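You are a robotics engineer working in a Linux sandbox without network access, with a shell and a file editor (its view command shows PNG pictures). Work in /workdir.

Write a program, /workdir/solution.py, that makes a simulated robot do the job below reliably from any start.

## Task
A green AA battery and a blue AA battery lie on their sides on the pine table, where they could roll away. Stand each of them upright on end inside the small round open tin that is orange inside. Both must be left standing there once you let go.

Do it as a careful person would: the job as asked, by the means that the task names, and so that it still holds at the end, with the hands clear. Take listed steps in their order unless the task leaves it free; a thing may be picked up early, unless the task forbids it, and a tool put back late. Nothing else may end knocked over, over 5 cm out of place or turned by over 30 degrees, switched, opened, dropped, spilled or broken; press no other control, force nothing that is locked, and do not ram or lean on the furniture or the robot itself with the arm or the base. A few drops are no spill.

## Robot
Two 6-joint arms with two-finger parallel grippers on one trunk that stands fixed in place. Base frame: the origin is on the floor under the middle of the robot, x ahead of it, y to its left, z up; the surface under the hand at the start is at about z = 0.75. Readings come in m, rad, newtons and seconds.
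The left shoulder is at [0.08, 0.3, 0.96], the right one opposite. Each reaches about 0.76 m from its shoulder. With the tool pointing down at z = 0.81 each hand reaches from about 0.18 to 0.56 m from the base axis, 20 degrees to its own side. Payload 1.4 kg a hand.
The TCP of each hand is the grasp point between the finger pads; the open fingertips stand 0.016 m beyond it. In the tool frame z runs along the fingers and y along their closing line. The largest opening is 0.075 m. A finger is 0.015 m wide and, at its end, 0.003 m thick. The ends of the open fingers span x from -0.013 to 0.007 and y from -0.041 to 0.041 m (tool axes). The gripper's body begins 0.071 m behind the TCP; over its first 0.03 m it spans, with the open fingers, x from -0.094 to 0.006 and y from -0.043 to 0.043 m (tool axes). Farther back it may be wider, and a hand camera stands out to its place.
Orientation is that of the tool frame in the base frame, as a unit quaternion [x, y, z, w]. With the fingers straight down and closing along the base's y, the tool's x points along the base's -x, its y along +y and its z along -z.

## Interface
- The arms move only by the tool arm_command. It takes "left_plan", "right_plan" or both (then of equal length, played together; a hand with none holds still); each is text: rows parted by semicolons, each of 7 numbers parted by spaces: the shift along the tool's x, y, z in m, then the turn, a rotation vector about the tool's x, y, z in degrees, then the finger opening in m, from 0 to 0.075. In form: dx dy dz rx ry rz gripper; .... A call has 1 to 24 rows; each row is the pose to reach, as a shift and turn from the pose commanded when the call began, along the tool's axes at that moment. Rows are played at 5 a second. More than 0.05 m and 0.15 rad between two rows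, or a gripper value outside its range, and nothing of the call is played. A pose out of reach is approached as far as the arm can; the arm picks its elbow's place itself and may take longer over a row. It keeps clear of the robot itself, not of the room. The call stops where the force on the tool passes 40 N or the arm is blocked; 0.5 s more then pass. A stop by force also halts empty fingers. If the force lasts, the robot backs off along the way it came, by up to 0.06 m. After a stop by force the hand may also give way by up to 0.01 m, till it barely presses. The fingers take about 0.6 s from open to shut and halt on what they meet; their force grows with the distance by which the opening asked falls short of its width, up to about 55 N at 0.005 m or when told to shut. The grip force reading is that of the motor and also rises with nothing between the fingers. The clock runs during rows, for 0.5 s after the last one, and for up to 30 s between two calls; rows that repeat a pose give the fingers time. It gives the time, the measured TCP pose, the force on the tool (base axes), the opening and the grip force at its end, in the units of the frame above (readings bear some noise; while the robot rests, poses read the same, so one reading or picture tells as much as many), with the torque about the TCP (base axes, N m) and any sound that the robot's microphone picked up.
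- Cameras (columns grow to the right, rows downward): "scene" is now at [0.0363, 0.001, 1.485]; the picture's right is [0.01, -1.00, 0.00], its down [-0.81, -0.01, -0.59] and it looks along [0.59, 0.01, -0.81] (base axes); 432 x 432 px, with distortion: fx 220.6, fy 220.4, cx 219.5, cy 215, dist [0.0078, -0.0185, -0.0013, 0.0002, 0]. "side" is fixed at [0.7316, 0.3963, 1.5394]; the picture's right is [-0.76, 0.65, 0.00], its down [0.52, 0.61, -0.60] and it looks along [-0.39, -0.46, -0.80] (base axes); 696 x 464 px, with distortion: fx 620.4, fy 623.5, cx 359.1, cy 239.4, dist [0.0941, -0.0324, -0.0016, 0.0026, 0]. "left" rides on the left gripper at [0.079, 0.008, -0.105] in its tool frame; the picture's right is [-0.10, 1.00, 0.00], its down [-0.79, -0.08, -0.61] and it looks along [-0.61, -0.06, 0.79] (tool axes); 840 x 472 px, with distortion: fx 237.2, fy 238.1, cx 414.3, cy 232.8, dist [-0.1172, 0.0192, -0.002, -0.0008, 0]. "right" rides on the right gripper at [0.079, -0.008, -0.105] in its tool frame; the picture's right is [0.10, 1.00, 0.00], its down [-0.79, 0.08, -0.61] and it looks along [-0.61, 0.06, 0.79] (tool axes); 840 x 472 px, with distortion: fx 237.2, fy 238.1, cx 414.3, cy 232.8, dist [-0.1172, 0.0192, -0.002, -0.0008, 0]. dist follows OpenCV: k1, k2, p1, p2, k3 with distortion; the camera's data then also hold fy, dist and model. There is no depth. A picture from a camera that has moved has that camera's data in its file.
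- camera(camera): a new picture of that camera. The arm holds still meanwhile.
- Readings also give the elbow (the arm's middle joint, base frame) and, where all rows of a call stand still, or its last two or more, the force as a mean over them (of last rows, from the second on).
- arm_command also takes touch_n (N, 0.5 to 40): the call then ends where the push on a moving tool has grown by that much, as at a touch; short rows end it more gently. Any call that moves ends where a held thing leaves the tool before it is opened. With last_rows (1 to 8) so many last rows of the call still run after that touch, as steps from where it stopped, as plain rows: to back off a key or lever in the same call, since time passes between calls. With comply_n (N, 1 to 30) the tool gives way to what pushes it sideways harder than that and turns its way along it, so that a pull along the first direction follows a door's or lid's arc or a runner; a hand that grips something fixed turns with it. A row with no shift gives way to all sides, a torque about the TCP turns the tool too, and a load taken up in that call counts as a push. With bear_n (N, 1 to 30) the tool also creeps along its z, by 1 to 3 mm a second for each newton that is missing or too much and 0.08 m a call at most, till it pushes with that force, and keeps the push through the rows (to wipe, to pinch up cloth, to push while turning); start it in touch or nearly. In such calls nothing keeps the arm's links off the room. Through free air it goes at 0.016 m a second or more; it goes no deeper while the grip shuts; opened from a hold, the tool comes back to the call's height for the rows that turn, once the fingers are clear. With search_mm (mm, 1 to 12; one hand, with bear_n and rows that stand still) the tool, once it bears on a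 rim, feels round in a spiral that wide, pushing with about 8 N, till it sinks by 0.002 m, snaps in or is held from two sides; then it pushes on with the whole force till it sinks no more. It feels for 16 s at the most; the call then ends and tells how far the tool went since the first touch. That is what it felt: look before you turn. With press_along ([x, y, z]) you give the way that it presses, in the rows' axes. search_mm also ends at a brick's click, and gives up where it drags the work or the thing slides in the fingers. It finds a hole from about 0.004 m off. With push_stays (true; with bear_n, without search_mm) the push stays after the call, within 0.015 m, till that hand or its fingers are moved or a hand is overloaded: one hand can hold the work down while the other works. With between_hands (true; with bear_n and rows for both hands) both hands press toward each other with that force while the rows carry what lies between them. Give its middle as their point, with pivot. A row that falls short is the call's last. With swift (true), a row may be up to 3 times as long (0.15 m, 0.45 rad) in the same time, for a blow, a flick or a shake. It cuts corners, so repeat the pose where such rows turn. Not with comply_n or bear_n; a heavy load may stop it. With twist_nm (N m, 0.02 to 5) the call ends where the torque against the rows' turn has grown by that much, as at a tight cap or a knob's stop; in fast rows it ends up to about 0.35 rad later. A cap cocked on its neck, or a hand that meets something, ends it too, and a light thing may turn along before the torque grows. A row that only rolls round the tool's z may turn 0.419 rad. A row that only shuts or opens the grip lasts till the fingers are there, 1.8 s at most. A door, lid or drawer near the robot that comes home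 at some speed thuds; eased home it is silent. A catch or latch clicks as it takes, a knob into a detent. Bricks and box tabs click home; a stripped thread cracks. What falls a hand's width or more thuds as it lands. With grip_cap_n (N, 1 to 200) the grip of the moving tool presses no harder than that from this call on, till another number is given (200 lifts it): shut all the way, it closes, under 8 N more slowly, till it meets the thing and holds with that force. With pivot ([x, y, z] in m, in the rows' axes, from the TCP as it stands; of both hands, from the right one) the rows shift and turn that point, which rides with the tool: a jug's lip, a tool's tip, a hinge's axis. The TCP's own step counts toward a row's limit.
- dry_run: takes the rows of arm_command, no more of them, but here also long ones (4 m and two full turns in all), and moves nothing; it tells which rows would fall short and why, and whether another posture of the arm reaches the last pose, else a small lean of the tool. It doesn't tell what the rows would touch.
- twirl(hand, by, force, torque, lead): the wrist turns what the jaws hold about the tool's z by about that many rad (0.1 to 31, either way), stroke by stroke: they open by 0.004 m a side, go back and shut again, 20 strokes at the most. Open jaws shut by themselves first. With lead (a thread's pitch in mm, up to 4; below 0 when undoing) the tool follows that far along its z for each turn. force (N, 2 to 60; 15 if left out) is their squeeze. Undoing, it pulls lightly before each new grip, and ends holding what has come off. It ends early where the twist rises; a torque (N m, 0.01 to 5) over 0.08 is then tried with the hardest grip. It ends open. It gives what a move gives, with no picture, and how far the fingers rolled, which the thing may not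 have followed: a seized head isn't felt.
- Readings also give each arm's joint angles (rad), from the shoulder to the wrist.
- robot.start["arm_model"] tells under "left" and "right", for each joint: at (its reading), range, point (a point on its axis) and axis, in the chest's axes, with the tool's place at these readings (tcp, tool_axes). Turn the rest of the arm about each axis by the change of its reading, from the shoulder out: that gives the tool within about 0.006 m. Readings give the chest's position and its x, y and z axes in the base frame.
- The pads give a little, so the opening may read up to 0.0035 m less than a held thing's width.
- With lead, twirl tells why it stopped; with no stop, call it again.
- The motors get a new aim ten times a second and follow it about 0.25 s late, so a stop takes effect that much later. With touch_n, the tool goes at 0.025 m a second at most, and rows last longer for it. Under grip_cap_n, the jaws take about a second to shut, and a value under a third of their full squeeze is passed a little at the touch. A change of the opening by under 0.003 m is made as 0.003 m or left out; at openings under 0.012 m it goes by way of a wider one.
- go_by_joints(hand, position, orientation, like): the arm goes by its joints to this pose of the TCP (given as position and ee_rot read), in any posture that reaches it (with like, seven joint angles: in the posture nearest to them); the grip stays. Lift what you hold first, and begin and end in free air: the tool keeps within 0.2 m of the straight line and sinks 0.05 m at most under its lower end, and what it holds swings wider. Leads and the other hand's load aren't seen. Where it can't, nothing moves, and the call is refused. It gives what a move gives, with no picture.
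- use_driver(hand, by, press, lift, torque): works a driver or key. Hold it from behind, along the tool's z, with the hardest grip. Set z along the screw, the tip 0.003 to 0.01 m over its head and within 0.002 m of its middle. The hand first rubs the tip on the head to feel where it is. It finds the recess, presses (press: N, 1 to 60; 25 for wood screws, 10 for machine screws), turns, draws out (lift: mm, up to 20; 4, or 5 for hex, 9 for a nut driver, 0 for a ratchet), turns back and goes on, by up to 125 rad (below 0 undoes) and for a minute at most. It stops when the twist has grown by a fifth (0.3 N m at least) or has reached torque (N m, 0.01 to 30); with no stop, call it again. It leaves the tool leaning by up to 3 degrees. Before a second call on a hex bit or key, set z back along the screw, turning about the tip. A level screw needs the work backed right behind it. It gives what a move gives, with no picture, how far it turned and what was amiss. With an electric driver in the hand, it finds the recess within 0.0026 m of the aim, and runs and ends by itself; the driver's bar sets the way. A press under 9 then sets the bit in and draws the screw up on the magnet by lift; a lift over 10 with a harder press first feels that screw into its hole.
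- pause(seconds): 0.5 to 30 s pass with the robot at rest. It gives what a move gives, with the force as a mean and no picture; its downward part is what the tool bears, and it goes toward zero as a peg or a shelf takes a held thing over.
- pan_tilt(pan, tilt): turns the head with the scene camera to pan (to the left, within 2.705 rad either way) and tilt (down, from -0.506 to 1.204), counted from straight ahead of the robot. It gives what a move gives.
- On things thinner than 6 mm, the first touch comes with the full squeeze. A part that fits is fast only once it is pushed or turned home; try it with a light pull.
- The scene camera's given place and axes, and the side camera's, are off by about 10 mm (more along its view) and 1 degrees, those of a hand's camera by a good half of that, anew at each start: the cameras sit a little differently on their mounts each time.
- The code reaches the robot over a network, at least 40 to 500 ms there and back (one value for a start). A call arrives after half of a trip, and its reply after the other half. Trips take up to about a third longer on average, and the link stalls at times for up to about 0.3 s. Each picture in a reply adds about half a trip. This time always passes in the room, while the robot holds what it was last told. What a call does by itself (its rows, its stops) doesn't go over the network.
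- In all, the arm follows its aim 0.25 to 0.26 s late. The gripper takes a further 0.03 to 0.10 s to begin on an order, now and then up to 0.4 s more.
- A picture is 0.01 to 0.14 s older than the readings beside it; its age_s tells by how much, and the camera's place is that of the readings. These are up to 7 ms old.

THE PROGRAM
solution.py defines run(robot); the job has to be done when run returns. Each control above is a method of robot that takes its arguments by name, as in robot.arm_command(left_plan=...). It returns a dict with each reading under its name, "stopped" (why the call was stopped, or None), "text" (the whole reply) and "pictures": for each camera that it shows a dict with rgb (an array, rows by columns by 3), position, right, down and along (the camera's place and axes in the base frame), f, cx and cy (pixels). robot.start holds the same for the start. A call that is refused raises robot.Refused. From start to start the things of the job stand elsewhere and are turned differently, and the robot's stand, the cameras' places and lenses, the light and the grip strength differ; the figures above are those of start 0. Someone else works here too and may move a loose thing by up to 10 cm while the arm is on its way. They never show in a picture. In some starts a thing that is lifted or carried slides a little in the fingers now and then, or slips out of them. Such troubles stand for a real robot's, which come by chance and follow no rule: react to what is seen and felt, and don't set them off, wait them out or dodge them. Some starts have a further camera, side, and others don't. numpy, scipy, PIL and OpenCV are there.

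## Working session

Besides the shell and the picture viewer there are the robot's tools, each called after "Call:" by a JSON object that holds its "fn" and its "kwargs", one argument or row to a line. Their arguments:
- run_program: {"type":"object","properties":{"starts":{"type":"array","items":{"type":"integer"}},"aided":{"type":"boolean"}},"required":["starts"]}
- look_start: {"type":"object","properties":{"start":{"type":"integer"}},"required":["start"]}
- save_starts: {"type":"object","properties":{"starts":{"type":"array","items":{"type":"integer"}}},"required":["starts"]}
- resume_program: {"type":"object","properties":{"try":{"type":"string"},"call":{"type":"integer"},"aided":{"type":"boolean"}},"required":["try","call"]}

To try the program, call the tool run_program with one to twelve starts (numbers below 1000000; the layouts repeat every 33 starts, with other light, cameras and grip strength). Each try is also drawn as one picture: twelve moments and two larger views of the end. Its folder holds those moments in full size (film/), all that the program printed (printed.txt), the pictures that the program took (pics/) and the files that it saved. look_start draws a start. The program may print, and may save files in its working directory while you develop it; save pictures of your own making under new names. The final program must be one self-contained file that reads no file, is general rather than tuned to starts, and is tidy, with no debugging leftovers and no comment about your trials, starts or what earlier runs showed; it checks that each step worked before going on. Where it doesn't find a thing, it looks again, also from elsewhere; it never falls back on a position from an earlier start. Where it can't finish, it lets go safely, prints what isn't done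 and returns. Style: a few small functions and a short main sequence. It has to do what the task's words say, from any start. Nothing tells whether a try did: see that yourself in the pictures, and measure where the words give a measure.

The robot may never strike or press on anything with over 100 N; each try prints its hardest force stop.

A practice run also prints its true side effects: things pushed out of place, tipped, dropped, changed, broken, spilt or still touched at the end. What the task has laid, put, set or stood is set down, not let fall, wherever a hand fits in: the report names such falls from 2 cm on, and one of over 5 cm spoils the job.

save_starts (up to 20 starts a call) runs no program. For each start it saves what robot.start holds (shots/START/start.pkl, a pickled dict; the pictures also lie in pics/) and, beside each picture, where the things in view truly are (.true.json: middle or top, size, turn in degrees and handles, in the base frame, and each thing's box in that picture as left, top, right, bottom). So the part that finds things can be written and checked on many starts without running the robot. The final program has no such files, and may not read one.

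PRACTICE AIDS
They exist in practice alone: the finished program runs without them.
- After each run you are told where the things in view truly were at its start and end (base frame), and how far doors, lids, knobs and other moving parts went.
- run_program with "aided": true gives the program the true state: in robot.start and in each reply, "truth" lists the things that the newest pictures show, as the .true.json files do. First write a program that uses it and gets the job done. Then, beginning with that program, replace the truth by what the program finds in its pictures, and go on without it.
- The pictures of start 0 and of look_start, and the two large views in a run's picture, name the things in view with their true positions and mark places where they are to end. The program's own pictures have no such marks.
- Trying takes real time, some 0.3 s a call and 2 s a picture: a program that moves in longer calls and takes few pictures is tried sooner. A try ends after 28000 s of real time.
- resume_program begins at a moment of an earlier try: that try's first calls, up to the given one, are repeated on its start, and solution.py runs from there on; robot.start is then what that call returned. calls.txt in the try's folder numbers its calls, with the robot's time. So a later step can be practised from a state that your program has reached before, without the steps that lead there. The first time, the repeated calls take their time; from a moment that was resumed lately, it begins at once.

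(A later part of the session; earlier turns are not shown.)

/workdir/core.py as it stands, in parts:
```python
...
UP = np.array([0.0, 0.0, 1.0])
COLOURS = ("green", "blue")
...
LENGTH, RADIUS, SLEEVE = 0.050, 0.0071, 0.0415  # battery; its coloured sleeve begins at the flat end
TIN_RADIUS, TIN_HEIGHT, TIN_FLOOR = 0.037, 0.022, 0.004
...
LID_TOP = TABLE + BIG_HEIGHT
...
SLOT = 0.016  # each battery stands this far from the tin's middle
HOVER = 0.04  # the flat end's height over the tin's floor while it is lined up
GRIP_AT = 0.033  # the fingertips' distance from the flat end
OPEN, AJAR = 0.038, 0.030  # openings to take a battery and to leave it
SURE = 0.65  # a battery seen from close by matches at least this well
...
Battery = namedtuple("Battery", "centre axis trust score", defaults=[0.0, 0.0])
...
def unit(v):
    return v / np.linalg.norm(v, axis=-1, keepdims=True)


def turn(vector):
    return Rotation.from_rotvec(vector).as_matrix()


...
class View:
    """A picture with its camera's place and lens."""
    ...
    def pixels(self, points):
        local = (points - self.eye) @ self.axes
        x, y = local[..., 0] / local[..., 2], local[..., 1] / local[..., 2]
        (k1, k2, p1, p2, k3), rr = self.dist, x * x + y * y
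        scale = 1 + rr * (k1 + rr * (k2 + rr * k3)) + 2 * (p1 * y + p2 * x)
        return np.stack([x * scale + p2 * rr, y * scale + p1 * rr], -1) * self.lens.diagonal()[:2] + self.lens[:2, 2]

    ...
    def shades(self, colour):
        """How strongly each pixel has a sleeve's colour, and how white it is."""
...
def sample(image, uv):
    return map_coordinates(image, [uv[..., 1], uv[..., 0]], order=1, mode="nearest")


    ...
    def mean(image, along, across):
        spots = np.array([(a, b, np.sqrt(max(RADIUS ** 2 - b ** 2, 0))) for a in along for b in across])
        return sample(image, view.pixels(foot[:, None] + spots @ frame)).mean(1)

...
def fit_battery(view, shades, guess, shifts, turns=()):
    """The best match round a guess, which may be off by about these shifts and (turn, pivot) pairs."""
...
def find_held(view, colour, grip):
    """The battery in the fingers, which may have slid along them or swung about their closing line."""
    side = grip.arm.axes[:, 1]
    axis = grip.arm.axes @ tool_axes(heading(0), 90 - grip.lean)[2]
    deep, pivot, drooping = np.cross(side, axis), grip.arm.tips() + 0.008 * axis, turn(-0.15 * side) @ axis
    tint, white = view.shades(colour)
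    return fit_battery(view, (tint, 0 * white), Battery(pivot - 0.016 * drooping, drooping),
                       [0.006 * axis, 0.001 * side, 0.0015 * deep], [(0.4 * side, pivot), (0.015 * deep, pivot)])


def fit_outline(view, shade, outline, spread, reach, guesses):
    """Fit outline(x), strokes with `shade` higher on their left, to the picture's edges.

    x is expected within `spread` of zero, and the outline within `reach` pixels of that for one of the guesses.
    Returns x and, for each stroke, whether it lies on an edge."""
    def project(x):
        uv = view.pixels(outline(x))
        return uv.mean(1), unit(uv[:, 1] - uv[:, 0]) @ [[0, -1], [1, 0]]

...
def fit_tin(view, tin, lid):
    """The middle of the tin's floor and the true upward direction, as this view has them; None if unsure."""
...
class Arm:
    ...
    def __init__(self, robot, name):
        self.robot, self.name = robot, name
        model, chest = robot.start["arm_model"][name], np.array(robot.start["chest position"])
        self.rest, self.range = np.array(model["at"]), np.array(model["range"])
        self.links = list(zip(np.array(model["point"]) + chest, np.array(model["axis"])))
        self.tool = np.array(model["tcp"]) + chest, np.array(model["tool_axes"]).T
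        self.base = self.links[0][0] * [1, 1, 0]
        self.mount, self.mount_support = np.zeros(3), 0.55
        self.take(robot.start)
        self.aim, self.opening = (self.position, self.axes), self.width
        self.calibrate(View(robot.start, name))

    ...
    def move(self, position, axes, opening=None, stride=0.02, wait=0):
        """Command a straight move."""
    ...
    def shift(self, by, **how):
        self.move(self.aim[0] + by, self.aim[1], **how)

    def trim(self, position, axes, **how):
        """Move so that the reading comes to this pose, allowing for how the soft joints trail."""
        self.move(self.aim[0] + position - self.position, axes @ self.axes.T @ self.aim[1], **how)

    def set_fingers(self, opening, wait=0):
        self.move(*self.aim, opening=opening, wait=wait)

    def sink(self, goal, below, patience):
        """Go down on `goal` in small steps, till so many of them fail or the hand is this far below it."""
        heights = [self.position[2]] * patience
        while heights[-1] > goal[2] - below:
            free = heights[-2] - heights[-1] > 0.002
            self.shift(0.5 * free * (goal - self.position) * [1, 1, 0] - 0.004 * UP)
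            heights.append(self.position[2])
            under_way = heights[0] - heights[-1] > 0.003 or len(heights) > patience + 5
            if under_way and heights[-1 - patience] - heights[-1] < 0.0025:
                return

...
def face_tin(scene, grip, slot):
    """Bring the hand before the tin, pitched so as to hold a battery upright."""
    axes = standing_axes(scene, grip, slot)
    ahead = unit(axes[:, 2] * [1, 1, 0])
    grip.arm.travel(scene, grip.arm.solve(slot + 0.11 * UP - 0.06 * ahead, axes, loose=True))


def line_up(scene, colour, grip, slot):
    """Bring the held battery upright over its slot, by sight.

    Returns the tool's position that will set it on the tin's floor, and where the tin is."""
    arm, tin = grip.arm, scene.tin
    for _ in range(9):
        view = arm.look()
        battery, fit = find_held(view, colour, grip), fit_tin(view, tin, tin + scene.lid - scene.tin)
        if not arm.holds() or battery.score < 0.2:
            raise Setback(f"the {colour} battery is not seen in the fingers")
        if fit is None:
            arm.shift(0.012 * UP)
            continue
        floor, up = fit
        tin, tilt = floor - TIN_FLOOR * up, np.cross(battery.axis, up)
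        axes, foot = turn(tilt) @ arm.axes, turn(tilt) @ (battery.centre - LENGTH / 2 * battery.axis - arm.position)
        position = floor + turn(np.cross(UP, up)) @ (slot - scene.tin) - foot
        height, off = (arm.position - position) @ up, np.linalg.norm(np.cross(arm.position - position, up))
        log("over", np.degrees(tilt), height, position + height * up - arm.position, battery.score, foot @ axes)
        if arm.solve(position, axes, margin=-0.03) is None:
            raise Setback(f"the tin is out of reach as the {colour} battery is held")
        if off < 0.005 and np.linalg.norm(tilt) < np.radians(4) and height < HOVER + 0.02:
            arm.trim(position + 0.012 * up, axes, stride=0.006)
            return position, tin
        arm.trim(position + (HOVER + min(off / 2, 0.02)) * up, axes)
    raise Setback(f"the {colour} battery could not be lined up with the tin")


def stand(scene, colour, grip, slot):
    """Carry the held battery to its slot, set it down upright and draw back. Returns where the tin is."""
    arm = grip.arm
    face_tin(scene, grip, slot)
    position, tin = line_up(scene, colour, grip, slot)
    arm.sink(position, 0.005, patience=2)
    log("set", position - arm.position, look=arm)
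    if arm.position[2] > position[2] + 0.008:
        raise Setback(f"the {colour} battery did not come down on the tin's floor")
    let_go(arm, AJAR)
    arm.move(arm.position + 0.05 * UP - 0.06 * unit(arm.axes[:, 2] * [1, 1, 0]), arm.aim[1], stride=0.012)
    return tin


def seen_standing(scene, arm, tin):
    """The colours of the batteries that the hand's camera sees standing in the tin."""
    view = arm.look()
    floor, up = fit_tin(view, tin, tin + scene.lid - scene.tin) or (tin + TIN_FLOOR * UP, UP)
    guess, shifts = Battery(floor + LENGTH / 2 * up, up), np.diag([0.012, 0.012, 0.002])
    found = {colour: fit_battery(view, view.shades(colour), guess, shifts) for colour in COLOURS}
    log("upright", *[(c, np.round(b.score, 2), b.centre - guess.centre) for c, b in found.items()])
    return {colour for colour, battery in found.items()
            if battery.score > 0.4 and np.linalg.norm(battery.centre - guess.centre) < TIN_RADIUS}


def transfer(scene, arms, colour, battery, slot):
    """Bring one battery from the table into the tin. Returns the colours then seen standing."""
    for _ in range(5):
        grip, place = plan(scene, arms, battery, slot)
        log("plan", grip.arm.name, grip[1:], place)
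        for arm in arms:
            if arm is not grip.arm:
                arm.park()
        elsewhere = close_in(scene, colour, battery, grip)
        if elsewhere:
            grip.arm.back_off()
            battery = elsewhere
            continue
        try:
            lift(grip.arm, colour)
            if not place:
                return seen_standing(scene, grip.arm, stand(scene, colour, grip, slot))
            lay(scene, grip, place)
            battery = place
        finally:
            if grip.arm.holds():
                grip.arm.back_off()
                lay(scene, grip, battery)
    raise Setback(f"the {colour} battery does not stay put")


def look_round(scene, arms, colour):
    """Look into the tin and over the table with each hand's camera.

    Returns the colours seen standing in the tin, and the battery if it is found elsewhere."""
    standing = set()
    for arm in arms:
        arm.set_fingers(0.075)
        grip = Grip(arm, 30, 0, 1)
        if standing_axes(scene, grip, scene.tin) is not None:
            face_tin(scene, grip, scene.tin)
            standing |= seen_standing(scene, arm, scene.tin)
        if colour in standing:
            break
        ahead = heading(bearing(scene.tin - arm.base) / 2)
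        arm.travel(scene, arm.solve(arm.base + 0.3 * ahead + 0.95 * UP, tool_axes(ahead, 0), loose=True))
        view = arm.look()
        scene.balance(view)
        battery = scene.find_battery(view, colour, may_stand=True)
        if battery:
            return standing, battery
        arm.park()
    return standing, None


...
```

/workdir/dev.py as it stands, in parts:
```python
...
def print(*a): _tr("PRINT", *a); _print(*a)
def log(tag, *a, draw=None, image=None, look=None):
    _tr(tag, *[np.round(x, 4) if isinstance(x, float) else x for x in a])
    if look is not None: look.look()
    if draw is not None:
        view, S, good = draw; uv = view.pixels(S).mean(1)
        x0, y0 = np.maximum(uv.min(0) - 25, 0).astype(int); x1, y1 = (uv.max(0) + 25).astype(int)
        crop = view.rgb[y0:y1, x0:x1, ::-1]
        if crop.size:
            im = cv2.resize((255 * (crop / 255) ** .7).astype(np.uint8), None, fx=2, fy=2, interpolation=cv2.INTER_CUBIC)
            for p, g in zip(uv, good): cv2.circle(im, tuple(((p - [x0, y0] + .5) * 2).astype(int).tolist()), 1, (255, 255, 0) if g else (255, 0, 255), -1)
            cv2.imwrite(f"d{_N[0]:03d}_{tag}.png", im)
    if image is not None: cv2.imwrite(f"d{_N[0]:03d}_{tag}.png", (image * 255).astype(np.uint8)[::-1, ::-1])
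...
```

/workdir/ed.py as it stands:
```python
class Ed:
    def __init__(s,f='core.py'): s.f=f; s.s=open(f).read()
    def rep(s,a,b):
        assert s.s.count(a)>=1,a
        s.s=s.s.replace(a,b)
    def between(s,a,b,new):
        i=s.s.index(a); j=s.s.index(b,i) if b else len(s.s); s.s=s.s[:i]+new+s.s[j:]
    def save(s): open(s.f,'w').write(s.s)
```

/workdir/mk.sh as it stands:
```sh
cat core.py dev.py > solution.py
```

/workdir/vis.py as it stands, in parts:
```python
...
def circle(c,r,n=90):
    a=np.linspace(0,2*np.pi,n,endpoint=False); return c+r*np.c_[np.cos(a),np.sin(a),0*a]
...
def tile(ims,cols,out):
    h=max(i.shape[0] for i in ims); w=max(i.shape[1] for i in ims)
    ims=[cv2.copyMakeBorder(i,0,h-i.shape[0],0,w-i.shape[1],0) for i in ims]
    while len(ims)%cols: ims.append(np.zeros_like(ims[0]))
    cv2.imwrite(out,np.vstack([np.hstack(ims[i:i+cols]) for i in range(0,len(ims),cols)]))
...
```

View /workdir/v/a.png

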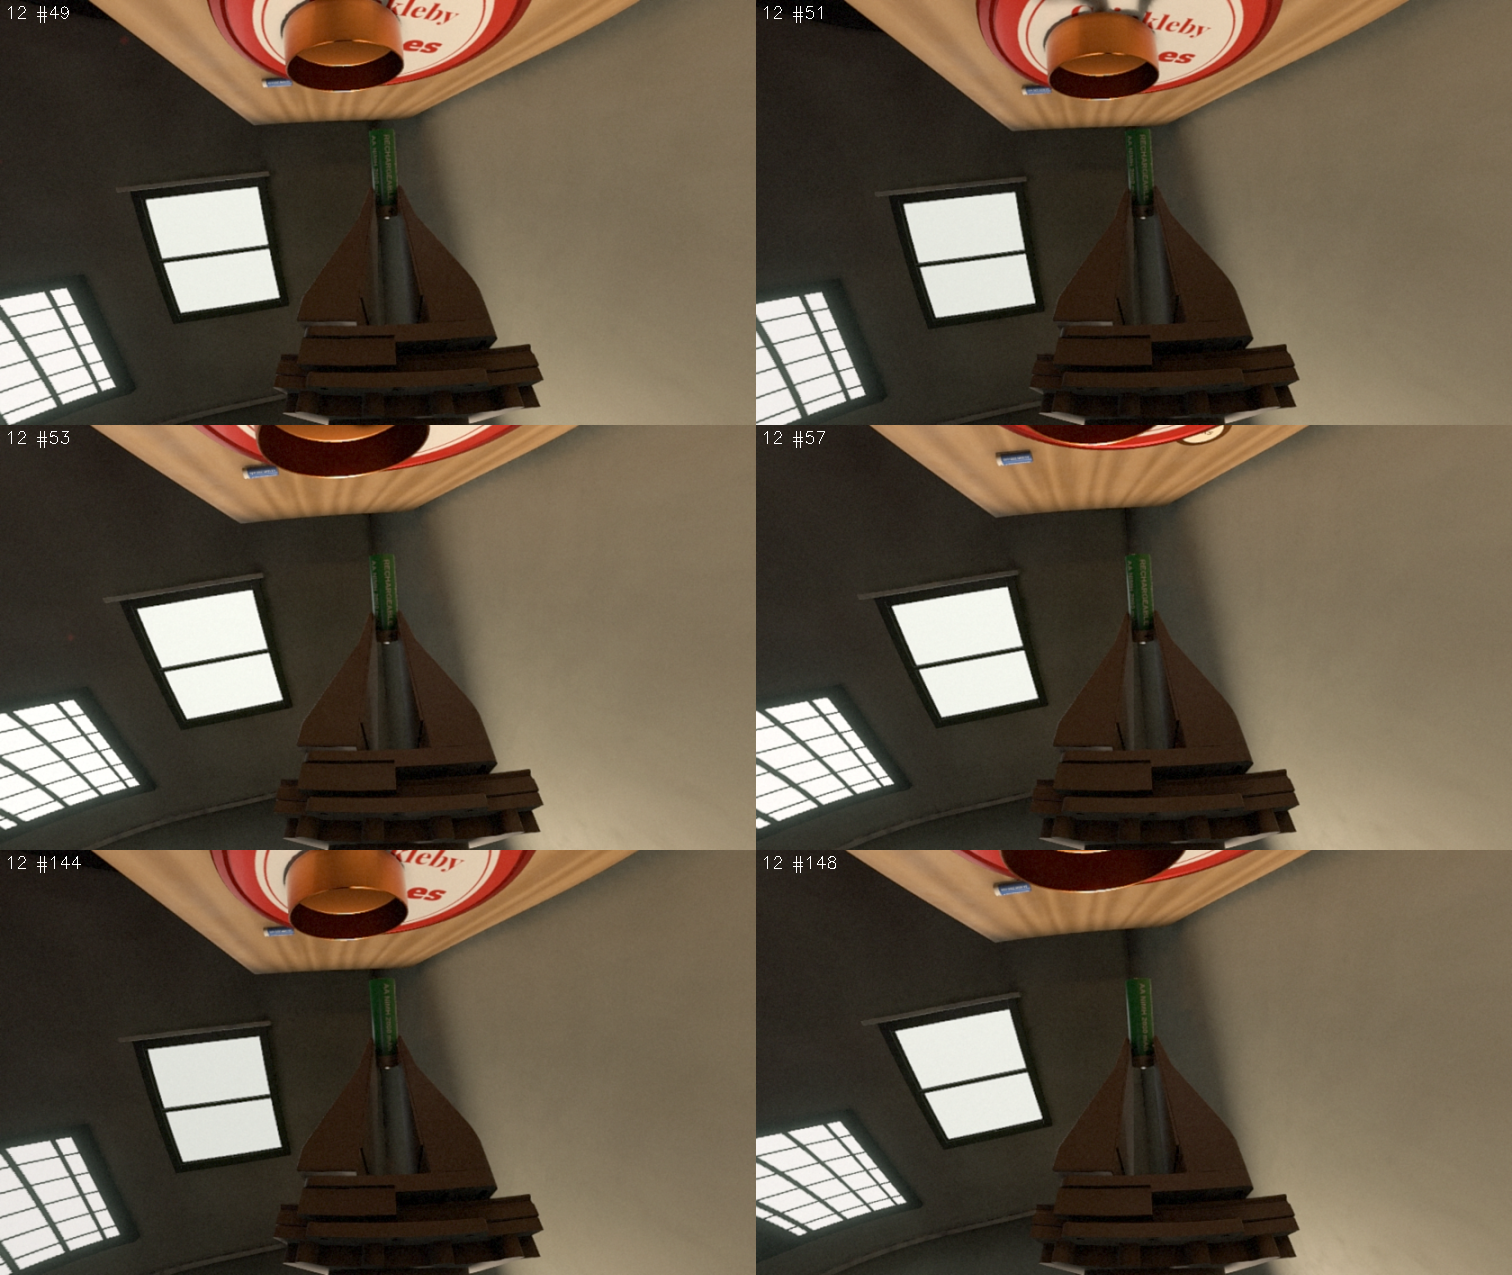

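```bash
cd /workdir; python3 - <<'E'
from ed import Ed
e=Ed()
e.rep("HOVER = 0.04  #","HOVER = 0.03  #")
e.rep("self.aim, self.opening = (self.position, self.axes), self.width","self.aim, self.opening = (self.position, self.axes), min(self.width, WIDE)")
e.rep("OPEN, AJAR = 0.038, 0.030  # openings to take a battery and to leave it","WIDE, OPEN, AJAR = 0.075, 0.038, 0.030  # the largest opening, and those to take a battery and to leave it")
e.rep("arm.set_fingers(0.075)","arm.set_fingers(WIDE)")
e.rep("battery.score > 0.4 and","battery.score > 0.7 and")
e.rep("slot + 0.11 * UP - 0.06 * ahead","slot + 0.11 * UP - 0.07 * ahead")
e.rep('''    arm, tin = grip.arm, scene.tin
    for _ in range(9):
''','''    arm, tin = grip.arm, scene.tin
    back = 0.7 * UP - unit(arm.axes[:, 2] * [1, 1, 0])
    for _ in range(9):
''')
e.rep("            arm.shift(0.012 * UP)\n","            arm.shift(0.012 * back)\n")
e.rep("arm.trim(position + (HOVER + min(off / 2, 0.02)) * up, axes)","arm.trim(position + HOVER * up + min(off / 4, 0.015) * back, axes)")
e.between("    return fit_battery(view, (tint, 0 * white), Battery(pivot","def fit_outline",'''    seen = fit_battery(view, (tint, 0 * white), Battery(pivot - 0.016 * drooping, drooping),
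                       [0.006 * axis, 0.001 * side, 0.0015 * deep], [(0.4 * side, pivot), (0.015 * deep, pivot)])
    swing = np.arctan2(seen.axis @ deep, seen.axis @ axis)
    log("swing", np.degrees(swing))
    doubt = turn(-max(swing / 2, -0.05) * side)  # a small swing shows too faintly to be taken in full
    return seen._replace(centre=pivot + doubt @ (seen.centre - pivot), axis=doubt @ seen.axis)


''')
e.save()
e=Ed('dev.py')
e.rep("view, S, good = draw; uv = view.pixels(S).mean(1)","view, S, good = draw; uv = np.clip(view.pixels(S).mean(1), -2000, 2000)")
e.save()
E
sh mk.sh
```

```text
(no output)
```

Call:
{"fn": "run_program", "kwargs": {
  "starts": [8,10,11,12,14,15,16,17,18,19,20,21],
  "aided": true
}}

```text
start 8: the program ran to its end; ended at 204 s after 164 calls; force stops 0; side effects: none; picture: runs/014_start8/film.png
truly, at the start (base frame, m): rechargeable aa battery middle [0.574, 0.313, 0.757], turned -156.0 degrees; round pick tin middle [0.52, 0.126, 0.84], turned 0.0 degrees; rechargeable aa battery middle [0.473, -0.067, 0.757], turned -158.0 degrees; pick tin lid middle [0.7, -0.054, 0.753], turned 0.0 degrees
truly, at the end (base frame, m): rechargeable aa battery middle [0.54, 0.124, 0.858], turned 120.0 degrees; round pick tin middle [0.52, 0.126, 0.84], turned 0.0 degrees; rechargeable aa battery middle [0.514, 0.118, 0.858], turned 100.0 degrees
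Setback: the green battery is not where it was
The green battery stands in the tin.
The blue battery stands in the tin.

start 10: the program ran to its end; ended at 116 s after 131 calls; force stops 0; side effects: none; picture: runs/014_start10/film.png
truly, at the start (base frame, m): rechargeable aa battery middle [0.513, 0.299, 0.757], turned 175.0 degrees; round pick tin middle [0.52, 0.061, 0.84], turned 0.0 degrees; rechargeable aa battery middle [0.308, -0.149, 0.757], turned 36.0 degrees; lid middle [0.54, 0.061, 0.82], turned 0.0 degrees; eraser middle [0.65, 0.281, 0.756], turned 0.0 degrees; tin of toffees middle [0.54, 0.061, 0.788], turned 0.0 degrees; pick tin lid middle [0.7, -0.119, 0.753], turned 0.0 degrees
truly, at the end (base frame, m): rechargeable aa battery middle [0.543, 0.059, 0.858], turned 113.0 degrees; round pick tin middle [0.52, 0.061, 0.84], turned 0.0 degrees; rechargeable aa battery middle [0.508, 0.06, 0.858], turned -131.0 degrees
The green battery stands in the tin.
The blue battery stands in the tin.

start 11: the program ran to its end; ended at 170 s after 195 calls; force stops 0; side effects: none; picture: runs/014_start11/film.png
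truly, at the start (base frame, m): rechargeable aa battery middle [0.591, 0.172, 0.757], turned 113.0 degrees; round pick tin middle [0.552, -0.02, 0.84], turned 0.0 degrees; rechargeable aa battery middle [0.525, -0.197, 0.757], turned -142.0 degrees; eraser middle [0.682, 0.2, 0.756], turned 0.0 degrees; lid middle [0.572, -0.02, 0.82], turned 0.0 degrees; tin of toffees middle [0.572, -0.02, 0.788], turned 0.0 degrees; pick tin lid middle [0.732, -0.2, 0.753], turned 0.0 degrees
truly, at the end (base frame, m): rechargeable aa battery middle [0.57, -0.023, 0.858], turned 137.0 degrees; round pick tin middle [0.55, -0.021, 0.84], turned 2.0 degrees; rechargeable aa battery middle [0.54, -0.017, 0.858], turned -169.0 degrees
The green battery stands in the tin.
The blue battery stands in the tin.

start 12: the program ran to its end; ended at 175 s after 164 calls; force stops 0; side effects: none; picture: runs/014_start12/film.png
truly, at the start (base frame, m): rechargeable aa battery middle [0.342, 0.175, 0.757], turned 157.0 degrees; round pick tin middle [0.462, 0.08, 0.84], turned 45.0 degrees; rechargeable aa battery middle [0.596, -0.156, 0.757], turned -128.0 degrees; eraser middle [0.398, 0.327, 0.756], turned 45.0 degrees; lid middle [0.476, 0.094, 0.82], turned 45.0 degrees; tin of toffees middle [0.476, 0.094, 0.788], turned 45.0 degrees; pick tin lid middle [0.716, 0.08, 0.753], turned 45.0 degrees
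truly, at the end (base frame, m): rechargeable aa battery middle [0.483, 0.078, 0.858], turned 131.0 degrees; round pick tin middle [0.462, 0.08, 0.84], turned 45.0 degrees; rechargeable aa battery middle [0.445, 0.089, 0.858], turned -111.0 degrees; eraser middle [0.398, 0.327, 0.756], turned 45.0 degrees
The green battery stands in the tin.
The blue battery stands in the tin.

start 14: the program ran to its end; ended at 161 s after 175 calls; force stops 0; side effects: none; picture: runs/014_start14/film.png
truly, at the start (base frame, m): rechargeable aa battery middle [0.526, 0.153, 0.757], turned -49.0 degrees; round pick tin middle [0.52, -0.135, 0.84], turned 0.0 degrees; rechargeable aa battery middle [0.488, -0.454, 0.757], turned 6.0 degrees; lid middle [0.54, -0.135, 0.82], turned 0.0 degrees; tin of toffees middle [0.54, -0.135, 0.788], turned 0.0 degrees; pick tin lid middle [0.7, -0.315, 0.753], turned 0.0 degrees; eraser middle [0.65, 0.085, 0.756], turned 0.0 degrees
truly, at the end (base frame, m): rechargeable aa battery middle [0.539, -0.146, 0.858], turned -118.0 degrees; round pick tin middle [0.52, -0.135, 0.84], turned 0.0 degrees; rechargeable aa battery middle [0.515, -0.127, 0.858], turned -136.0 degrees
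Setback: the green battery is not where it was
Setback: stopped in row 4 (left hand): the held thing left the tool; the commanded pose is now the measured one
The green battery stands in the tin.
The blue battery stands in the tin.

start 15: the program ran to its end; ended at 136 s after 130 calls; force stops 0; side effects: none; picture: runs/014_start15/film.png
truly, at the start (base frame, m): rechargeable aa battery middle [0.323, 0.338, 0.757], turned -18.0 degrees; round pick tin middle [0.52, 0.123, 0.84], turned 0.0 degrees; rechargeable aa battery middle [0.373, -0.032, 0.757], turned 9.0 degrees; lid middle [0.54, 0.123, 0.82], turned 0.0 degrees; tin of toffees middle [0.54, 0.123, 0.788], turned 0.0 degrees; eraser middle [0.65, 0.343, 0.756], turned 0.0 degrees; pick tin lid middle [0.7, -0.057, 0.753], turned 0.0 degrees
truly, at the end (base frame, m): rechargeable aa battery middle [0.534, 0.125, 0.858], turned 114.0 degrees; round pick tin middle [0.512, 0.121, 0.84], turned 6.0 degrees; rechargeable aa battery middle [0.507, 0.124, 0.858], turned -147.0 degrees
The green battery stands in the tin.
The blue battery stands in the tin.

start 16: the program ran to its end; ended at 125 s after 114 calls; force stops 0; side effects: none; picture: runs/014_start16/film.png
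truly, at the start (base frame, m): rechargeable aa battery middle [0.401, 0.325, 0.757], turned 13.0 degrees; round pick tin middle [0.52, -0.007, 0.84], turned 0.0 degrees; rechargeable aa battery middle [0.508, -0.154, 0.757], turned -59.0 degrees; eraser middle [0.65, 0.213, 0.756], turned 0.0 degrees; lid middle [0.54, -0.007, 0.82], turned 0.0 degrees; tin of toffees middle [0.54, -0.007, 0.788], turned 0.0 degrees; pick tin lid middle [0.7, -0.187, 0.753], turned 0.0 degrees
truly, at the end (base frame, m): rechargeable aa battery middle [0.54, -0.007, 0.858], turned 65.0 degrees; round pick tin middle [0.52, -0.007, 0.84], turned 0.0 degrees; rechargeable aa battery middle [0.512, -0.002, 0.858], turned -177.0 degrees
Setback: the green battery is not where it was
The green battery stands in the tin.
The blue battery stands in the tin.

start 17: the program ran to its end; ended at 181 s after 165 calls; force stops 0; side effects: none; picture: runs/014_start17/film.png
truly, at the start (base frame, m): rechargeable aa battery middle [0.582, 0.146, 0.757], turned -58.0 degrees; round pick tin middle [0.57, -0.066, 0.84], turned 0.0 degrees; rechargeable aa battery middle [0.612, -0.283, 0.757], turned -6.0 degrees; lid middle [0.59, -0.066, 0.82], turned 0.0 degrees; tin of toffees middle [0.59, -0.066, 0.788], turned 0.0 degrees; eraser middle [0.7, 0.154, 0.756], turned 0.0 degrees; pick tin lid middle [0.75, -0.246, 0.753], turned 0.0 degrees
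truly, at the end (base frame, m): rechargeable aa battery middle [0.588, -0.079, 0.858], turned 121.0 degrees; round pick tin middle [0.567, -0.067, 0.84], turned 1.0 degrees; rechargeable aa battery middle [0.556, -0.064, 0.858], turned -152.0 degrees
The green battery stands in the tin.
The blue battery stands in the tin.

start 18: the program ran to its end; ended at 162 s after 145 calls; force stops 0; side effects: none; picture: runs/014_start18/film.png
truly, at the start (base frame, m): rechargeable aa battery middle [0.361, 0.136, 0.757], turned 57.0 degrees; round pick tin middle [0.518, 0.065, 0.84], turned 45.0 degrees; rechargeable aa battery middle [0.614, -0.218, 0.757], turned -31.0 degrees; eraser middle [0.454, 0.313, 0.756], turned 45.0 degrees; lid middle [0.532, 0.079, 0.82], turned 45.0 degrees; tin of toffees middle [0.532, 0.079, 0.788], turned 45.0 degrees
truly, at the end (base frame, m): rechargeable aa battery middle [0.543, 0.062, 0.858], turned 61.0 degrees; round pick tin middle [0.518, 0.065, 0.84], turned 45.0 degrees; rechargeable aa battery middle [0.514, 0.058, 0.858], turned 64.0 degrees; eraser middle [0.454, 0.313, 0.756], turned 45.0 degrees
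The green battery stands in the tin.
The blue battery stands in the tin.

start 19: the program ran to its end; ended at 138 s after 143 calls; force stops 0; side effects: none; picture: runs/014_start19/film.png
truly, at the start (base frame, m): rechargeable aa battery middle [0.574, 0.369, 0.757], turned 35.0 degrees; round pick tin middle [0.52, 0.176, 0.84], turned 0.0 degrees; rechargeable aa battery middle [0.371, 0.061, 0.757], turned -54.0 degrees; pick tin lid middle [0.7, -0.004, 0.753], turned 0.0 degrees
truly, at the end (base frame, m): rechargeable aa battery middle [0.535, 0.18, 0.858], turned 38.0 degrees; round pick tin middle [0.518, 0.176, 0.84], turned 1.0 degrees; rechargeable aa battery middle [0.506, 0.176, 0.858], turned -169.0 degrees
The green battery stands in the tin.
The blue battery stands in the tin.

start 20: the program ran to its end; ended at 210 s after 186 calls; force stops 0; side effects: none; picture: runs/014_start20/film.png
truly, at the start (base frame, m): rechargeable aa battery middle [0.344, 0.068, 0.757], turned 23.0 degrees; round pick tin middle [0.484, 0.031, 0.84], turned 45.0 degrees; rechargeable aa battery middle [0.518, -0.126, 0.757], turned -170.0 degrees; eraser middle [0.42, 0.279, 0.756], turned 45.0 degrees; lid middle [0.498, 0.045, 0.82], turned 45.0 degrees; tin of toffees middle [0.498, 0.045, 0.788], turned 45.0 degrees
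truly, at the end (base frame, m): rechargeable aa battery middle [0.503, 0.03, 0.858], turned -60.0 degrees; round pick tin middle [0.484, 0.031, 0.84], turned 45.0 degrees; rechargeable aa battery middle [0.473, 0.026, 0.858], turned 156.0 degrees; eraser middle [0.42, 0.279, 0.756], turned 45.0 degrees
The green battery stands in the tin.
The blue battery stands in the tin.

start 21: the program ran to its end; ended at 168 s after 173 calls; force stops 0; side effects: none; picture: runs/014_start21/film.png
truly, at the start (base frame, m): rechargeable aa battery middle [0.47, 0.262, 0.757], turned 156.0 degrees; round pick tin middle [0.636, 0.08, 0.84], turned 0.0 degrees; rechargeable aa battery middle [0.495, -0.237, 0.757], turned -44.0 degrees; lid middle [0.656, 0.08, 0.82], turned 0.0 degrees; tin of toffees middle [0.656, 0.08, 0.788], turned 0.0 degrees; eraser middle [0.766, 0.3, 0.756], turned 0.0 degrees
truly, at the end (base frame, m): rechargeable aa battery middle [0.658, 0.078, 0.858], turned 67.0 degrees; round pick tin middle [0.633, 0.079, 0.84], turned 2.0 degrees; rechargeable aa battery middle [0.625, 0.079, 0.858], turned -43.0 degrees
The green battery stands in the tin.
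The blue battery stands in the tin.
```

```bash
cd /workdir; cat > stands.py <<'E'
import re,sys,glob,pickle,numpy as np
np.set_printoptions(precision=0,suppress=True,linewidth=200,formatter={'float':lambda x:'%.0f'%x})
for d in sorted(glob.glob(sys.argv[1]),key=lambda d:(d[:8],int(d.split('start')[1]))):
    L={n:(T,st,c) for n,c,p,T,st in pickle.load(open(d+'/log.pkl','rb'))}; N=sorted(L)
    txt=open(d+'/trace.txt').read()
    for m in re.finditer(r'\nset \[(.*?)\]\n\s+#(\d+) pic',txt):
        n=int(m[2]); i=N.index(n); pre=txt[:m.start()]; sw=[float(x) for x in re.findall(r'swing (\S+)',pre[pre.rindex('\nplan'):])]
        ax=L[n][1][L[n][2]][1]; ah=ax[:,2]*[1,1,0]; ah/=np.linalg.norm(ah); F=np.array([ah,np.cross([0,0,1],ah),[0,0,1]])
        def get(k,name):
            c=[t for t in L[k][0] if name in t['name']]
            if not c: return None
            return min(c,key=lambda t:np.linalg.norm(np.array(t['centre'])-L[n][1][L[n][2]][0]))
        tin=[np.array((get(k,'round pick') or {'centre':[np.nan]*3})['centre']) for k in N[i-1:i+2]]
        b=[get(k,'batt') for k in N[i-1:i+2]]
        up=re.search(r'upright.*',txt[m.end():]); sc=re.findall(r'float32\((.*?)\)',up[0]) if up else ''
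        print(d[5:],n,'looks',len(sw),'swing %.0f'%sw[-1],'err',np.array(m[1].split(),float)@F.T*1e3,'bat',*[F@(x['centre']-tin[0])*1e3 for x in b if x],'t',*[x['tilt'] for x in b if x],'tin',*[(F@(t-tin[0])*1e3)[:2] for t in tin[1:]],*sc)
E
python3 stands.py 'runs/014_*'
```

```text
014_start8 93 looks 3 swing 2 err [-4 -0 -1] bat [11 5 54] [18 6 18] [19 6 18] t 91 91 90 tin [0 0] [0 0] 0.96 0.48
014_start8 146 looks 4 swing 2 err [-4 -1 -1] bat [-10 -11 53] [-5 -11 19] [-2 -10 18] t 96 97 90 tin [0 0] [0 0] 0.93 0.67
014_start10 79 looks 3 swing 3 err [-4 1 -0] bat [12 12 55] [19 8 19] [21 8 18] t 93 93 90 tin [0 0] [0 0] 1.02 0.49
014_start10 123 looks 3 swing 4 err [-4 -1 -2] bat [-15 7 54] [-10 7 19] [-10 7 18] t 89 88 90 tin [0 0] [0 0] 1.11 1.03
014_start11 104 looks 4 swing -5 err [-4 0 0] bat [15 10 48] [17 8 19] [19 8 18] t 92 93 90 tin [0 0] [0 0] 0.88 0.44
014_start11 187 looks 3 swing 1 err [-4 0 0] bat [-16 10 52] [-8 8 19] [-9 9 18] t 92 93 90 tin [0 0] [-2 0] 0.83 0.81
014_start12 78 looks 3 swing 2 err [-4 1 0] bat [9 11 51] [17 7 19] [20 7 18] t 94 94 90 tin [0 0] [0 0] 0.93 0.42
014_start12 157 looks 3 swing -1 err [-4 0 -1] bat [-13 16 54] [-7 17 19] [-6 18 18] t 90 92 90 tin [0 0] [0 0] 0.92 0.78
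014_start14 83 looks 3 swing -3 err [-3 -0 -0] bat [14 5 52] [19 4 19] [21 5 18] t 91 91 90 tin [0 0] [0 0] 1.32 0.44
014_start14 168 looks 4 swing -0 err [-3 0 -0] bat [-9 10 53] [-5 9 19] [-2 9 18] t 95 96 90 tin [0 0] [0 0] 1.13 0.95
014_start15 48 looks 3 swing 4 err [-4 1 -0] bat [12 8 54] [19 8 19] [20 7 18] t 92 93 90 tin [0 0] [0 0] 0.9 0.19
014_start15 122 looks 3 swing -27 err [-7 0 -2] bat [-14 6 49] [-3 6 19] [-8 10 18] t 94 95 90 tin [1 -0] [-7 4] 1.41 1.3
014_start16 59 looks 4 swing 2 err [-3 -1 -0] bat [12 6 48] [17 10 18] [17 10 18] t 89 90 90 tin [0 0] [0 0] 0.87 0.49
014_start16 106 looks 3 swing -1 err [-4 -0 -0] bat [-12 7 52] [-5 8 19] [-4 9 18] t 92 93 90 tin [0 0] [0 0] 1.21 0.84
014_start17 80 looks 3 swing 2 err [-4 1 -0] bat [14 8 54] [21 3 19] [24 3 18] t 95 96 90 tin [0 0] [0 0] 1.25 0.46
014_start17 157 looks 4 swing -4 err [-4 0 -0] bat [-14 11 49] [-9 7 18] [-12 8 18] t 88 90 90 tin [0 0] [-3 0] 0.91 0.81
014_start18 46 looks 3 swing 4 err [-3 -1 -0] bat [13 8 52] [21 10 19] [24 9 18] t 94 96 90 tin [0 0] [0 0] 1.08 0.23
014_start18 138 looks 3 swing 6 err [-3 0 0] bat [-14 -9 50] [-5 -8 19] [-0 -8 18] t 95 98 90 tin [0 0] [0 0] 0.87 0.82
014_start19 90 looks 4 swing 3 err [-5 1 -0] bat [9 7 50] [14 7 19] [16 9 18] t 86 86 90 tin [0 0] [0 0] 1.01 0.67
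014_start19 136 looks 4 swing 3 err [-2 -1 0] bat [-9 8 59] [-8 9 18] [-10 10 18] t 93 91 90 tin [0 0] [-1 1] 1.24 1.02
014_start20 85 looks 3 swing 9 err [-3 0 -0] bat [9 9 57] [14 10 19] [16 9 18] t 90 87 90 tin [0 0] [0 0] 1.04 0.42
014_start20 168 looks 3 swing -46 err [-2 0 -4] bat [-9 -11 44] [-7 -11 18] [-6 -10 18] t 91 90 90 tin [0 0] [0 0] 0.54 1.19
014_start21 80 looks 3 swing 4 err [-3 0 -0] bat [14 7 55] [21 6 19] [24 6 18] t 93 95 90 tin [0 0] [0 0] 0.77 0.47
014_start21 165 looks 3 swing -1 err [-3 0 -0] bat [-14 4 50] [-8 4 19] [-10 5 18] t 90 90 90 tin [0 0] [-3 1] 0.91 0.98
```

```bash
cd /workdir; export OMP_NUM_THREADS=1; cat > mk_up.py <<'E'
exec(open('core.py').read())
import re,sys,glob,pickle
def log(*a,**k): pass
out=[]
for d in sorted(sum([glob.glob(g) for g in sys.argv[1:]],[])):
    L={n:(c,p,T,st) for n,c,p,T,st in pickle.load(open(d+'/log.pkl','rb'))}
    txt=open(d+'/trace.txt').read()
    for m in re.finditer(r'#(\d+) pic .*\n(?:mount.*\n)?tin .*\nupright',txt):
        n=int(m[1]); c,p,T,st=L[n]; pos,ax,w,mo=st[c]; v=View({'pictures':{c:p}},c); v.eye=v.eye+ax@mo
        tin=[t for t in T if t['name']=='round pick tin']
        if not tin: continue
        tin=np.r_[tin[0]['centre'][:2],LID_TOP]; sc=re.findall(r'\nscene \[(.*?)\] \[(.*?)\]',txt[:m.start()])[-1]
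        off=np.array(sc[0].split(),float)-np.array(sc[1].split(),float)
        f=fit_tin(v,tin,tin+off); B=[t for t in T if 'batt' in t['name']]
        k=sum(abs(t['centre'][2]-.858)<.003 for t in B)
        if f: out.append((d[5:],n,c,p,ax@mo,f,k))
pickle.dump(out,open('up.pkl','wb')); print(len(out))
E
python3 mk_up.py 'runs/01[1-4]_*'
cat > t_up.py <<'E'
exec(open('core.py').read())
import sys,pickle
from vis import tile
def log(*a,**k): pass
ims=[];R=[]
for run,n,c,p,mo,(floor,up),k in pickle.load(open('up.pkl','rb')):
    v=View({'pictures':{c:p}},c); v.eye=v.eye+mo
    guess, shifts = Battery(floor + LENGTH / 2 * up, up), np.diag([0.012, 0.012, 0.002])
    F=[fit_battery(v,v.shades(col),guess,shifts) for col in COLOURS]
    u,w=v.pixels(guess.centre).astype(int); big=cv2.copyMakeBorder(v.rgb,200,200,200,200,0)
    im=cv2.resize((255*(big[w+140:w+260,u+130:u+270]/255)**.6).astype(np.uint8)[...,::-1].copy(),None,fx=1.6,fy=1.6,interpolation=cv2.INTER_CUBIC)
    for b,cl in zip(F,((0,255,0),(255,128,0))):
        for h in (-.025,.0165):
            cv2.circle(im,tuple(((v.pixels(b.centre+h*up)-[u-70,w-60])*1.6).astype(int).tolist()),2,cl,-1)
    im=im[::-1,::-1].copy(); cv2.putText(im,f'{run[1:3]}/{run[9:]} {k} {F[0].score:.2f} {F[1].score:.2f}',(3,14),0,.5,(255,255,255),1); ims.append(im)
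tile(ims[-35:],7,'v/a.png')
E
python3 t_up.py
```

```text
53
```

View /workdir/v/a.png

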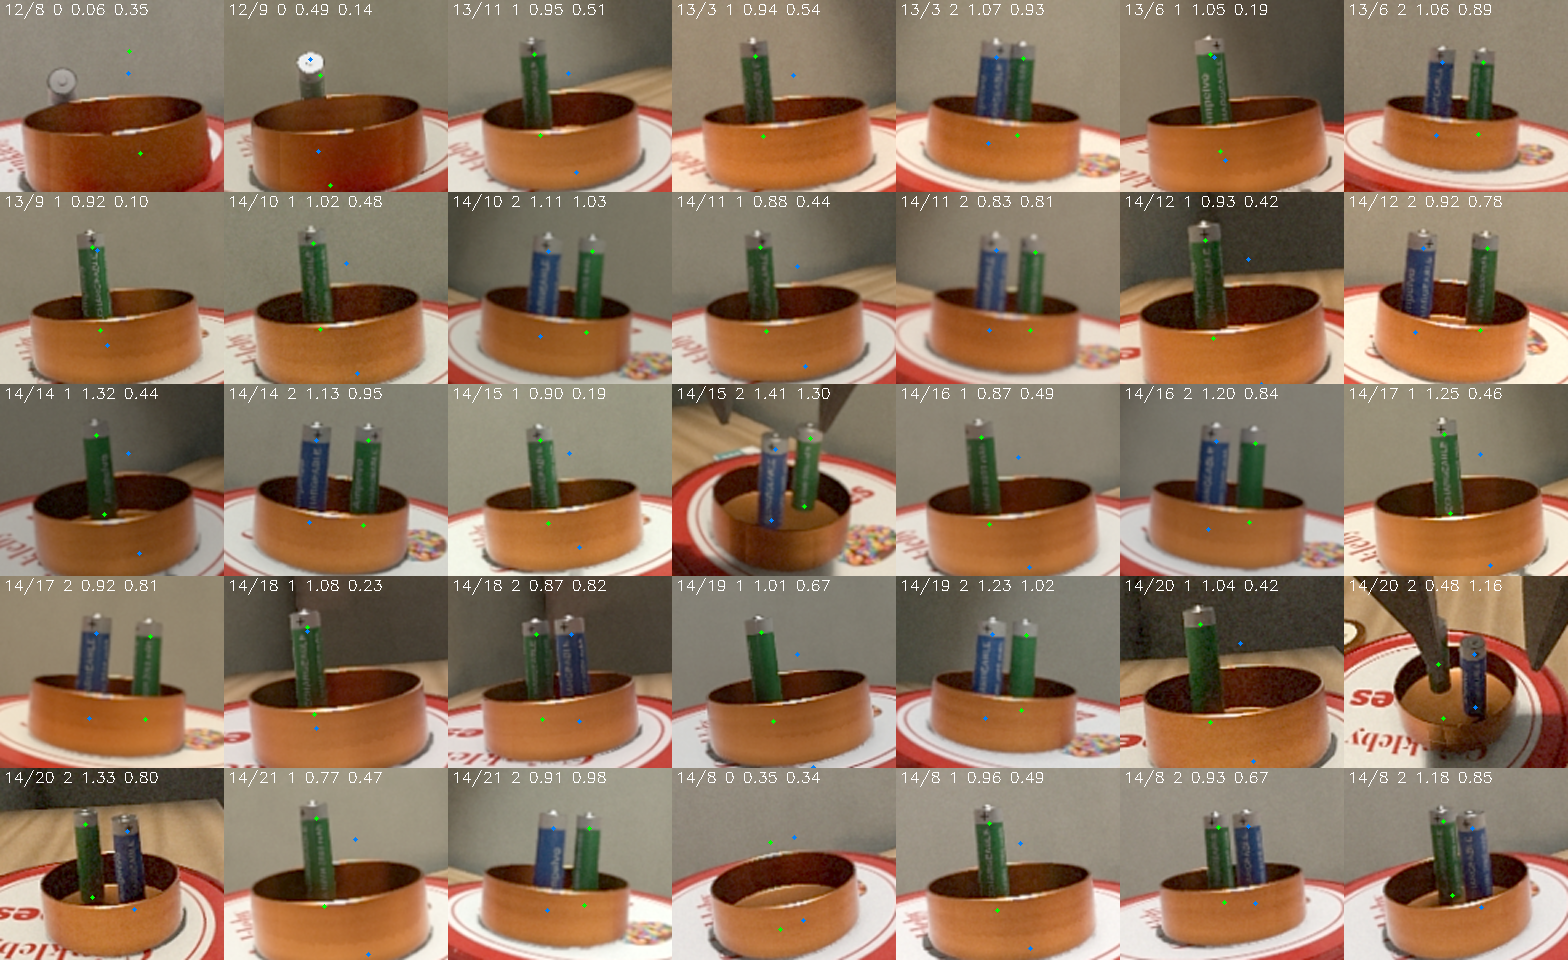

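```bash
cd /workdir; export OMP_NUM_THREADS=1; cat > t_up2.py <<'E'
exec(open('core.py').read())
import sys,pickle
def log(*a,**k): pass
np.set_printoptions(precision=2,suppress=True,linewidth=200)
R={}
for run,n,c,p,mo,(floor,up),k in pickle.load(open('up.pkl','rb')):
    v=View({'pictures':{c:p}},c); v.eye=v.eye+mo
    guess, shifts = Battery(floor + LENGTH / 2 * up, up), np.diag([0.012, 0.012, 0.002])
    for i,col in enumerate(COLOURS):
        sh=v.shades(col); b=fit_battery(v,sh,guess,shifts)
        t=sample(sh[0],v.pixels(b.centre+np.outer(np.linspace(.002,.013,9),up))).mean()
        R.setdefault((col,i<k),[]).append((b.score,t,run,n))
for k,r in R.items():
    r.sort(key=lambda x:x[1]); print(k,len(r)); print('   ',*['%.2f/%.2f'%x[:2]+(f'({x[2][1:3]}/{x[2][9:]})' if i<3 else '') for i,x in enumerate(r[:10] if k[1] else r[::-1][:10])])
E
python3 t_up2.py
```

```text
('green', True) 50
    0.48/-0.06(14/20) 0.94/0.46(13/3) 0.80/0.48(11/3) 0.64/0.53 0.77/0.54 0.95/0.58 1.25/0.61 0.87/0.62 0.93/0.62 0.92/0.63
('blue', False) 29
    0.14/-0.07(12/9) 0.09/-0.17(11/0) 0.11/-0.23(12/4) 0.49/-0.26 0.19/-0.26 0.35/-0.27 0.67/-0.30 0.18/-0.30 0.34/-0.30 0.49/-0.31
('blue', True) 24
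    0.80/0.44(14/20) 1.16/0.47(14/20) 0.82/0.59(11/0) 1.30/0.60 0.87/0.61 0.81/0.61 0.89/0.64 0.91/0.64 1.03/0.66 0.93/0.67
('green', False) 3
    0.06/0.02(12/8) 0.49/-0.07(12/9) 0.35/-0.26(14/8)
```

```bash
cd /workdir; python3 - <<'E'
from ed import Ed
e=Ed()
e.rep('''        while heights[-1] > goal[2] - below:
''','''        while (rest := heights[-1] - goal[2] + below) > 0:
''')
e.rep("[1, 1, 0] - 0.004 * UP)","[1, 1, 0] - min(0.004, rest + 0.001) * UP)")
e.rep("arm.sink(position, 0.005, patience=2)","arm.sink(position + 0.0015 * UP, 0.0, patience=2)")
e.rep('''    arm.move(arm.position + 0.05 * UP - 0.06 * unit(arm.axes[:, 2] * [1, 1, 0]), arm.aim[1], stride=0.012)
''','''    ahead = unit(arm.axes[:, 2] * [1, 1, 0])
    arm.move(arm.position + 0.03 * UP - 0.006 * ahead, arm.aim[1], stride=0.008)
    arm.shift(0.02 * UP - 0.06 * ahead)
''')
e.between("    guess, shifts = Battery(floor + LENGTH / 2 * up, up)","def transfer",'''    guess, seen = Battery(floor + LENGTH / 2 * up, up), set()
    for colour in COLOURS:
        tint, white = view.shades(colour)
        battery = fit_battery(view, (tint, white), guess, np.diag([0.012, 0.012, 0.002]))
        over_rim = sample(tint, view.pixels(battery.centre + np.linspace(0.002 * up, 0.013 * up, 9))).mean()
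        log("upright", colour, battery.score, over_rim, battery.centre - guess.centre)
        if battery.score > 0.5 and over_rim > 0.25 and np.linalg.norm(battery.centre - guess.centre) < TIN_RADIUS:
            seen.add(colour)
    return seen


''')
e.save()
e=Ed('stands.py')
e.rep("""up=re.search(r'upright.*',txt[m.end():]); sc=re.findall(r'float32\\((.*?)\\)',up[0]) if up else ''""","""sc=['%.2f/%.2f'%(float(a),float(b)) for a,b in re.findall(r'upright \\w+ (\\S+) (\\S+)',txt[m.end():])[:2]]""")
e.save()
E
sh mk.sh
```

```text
(no output)
```

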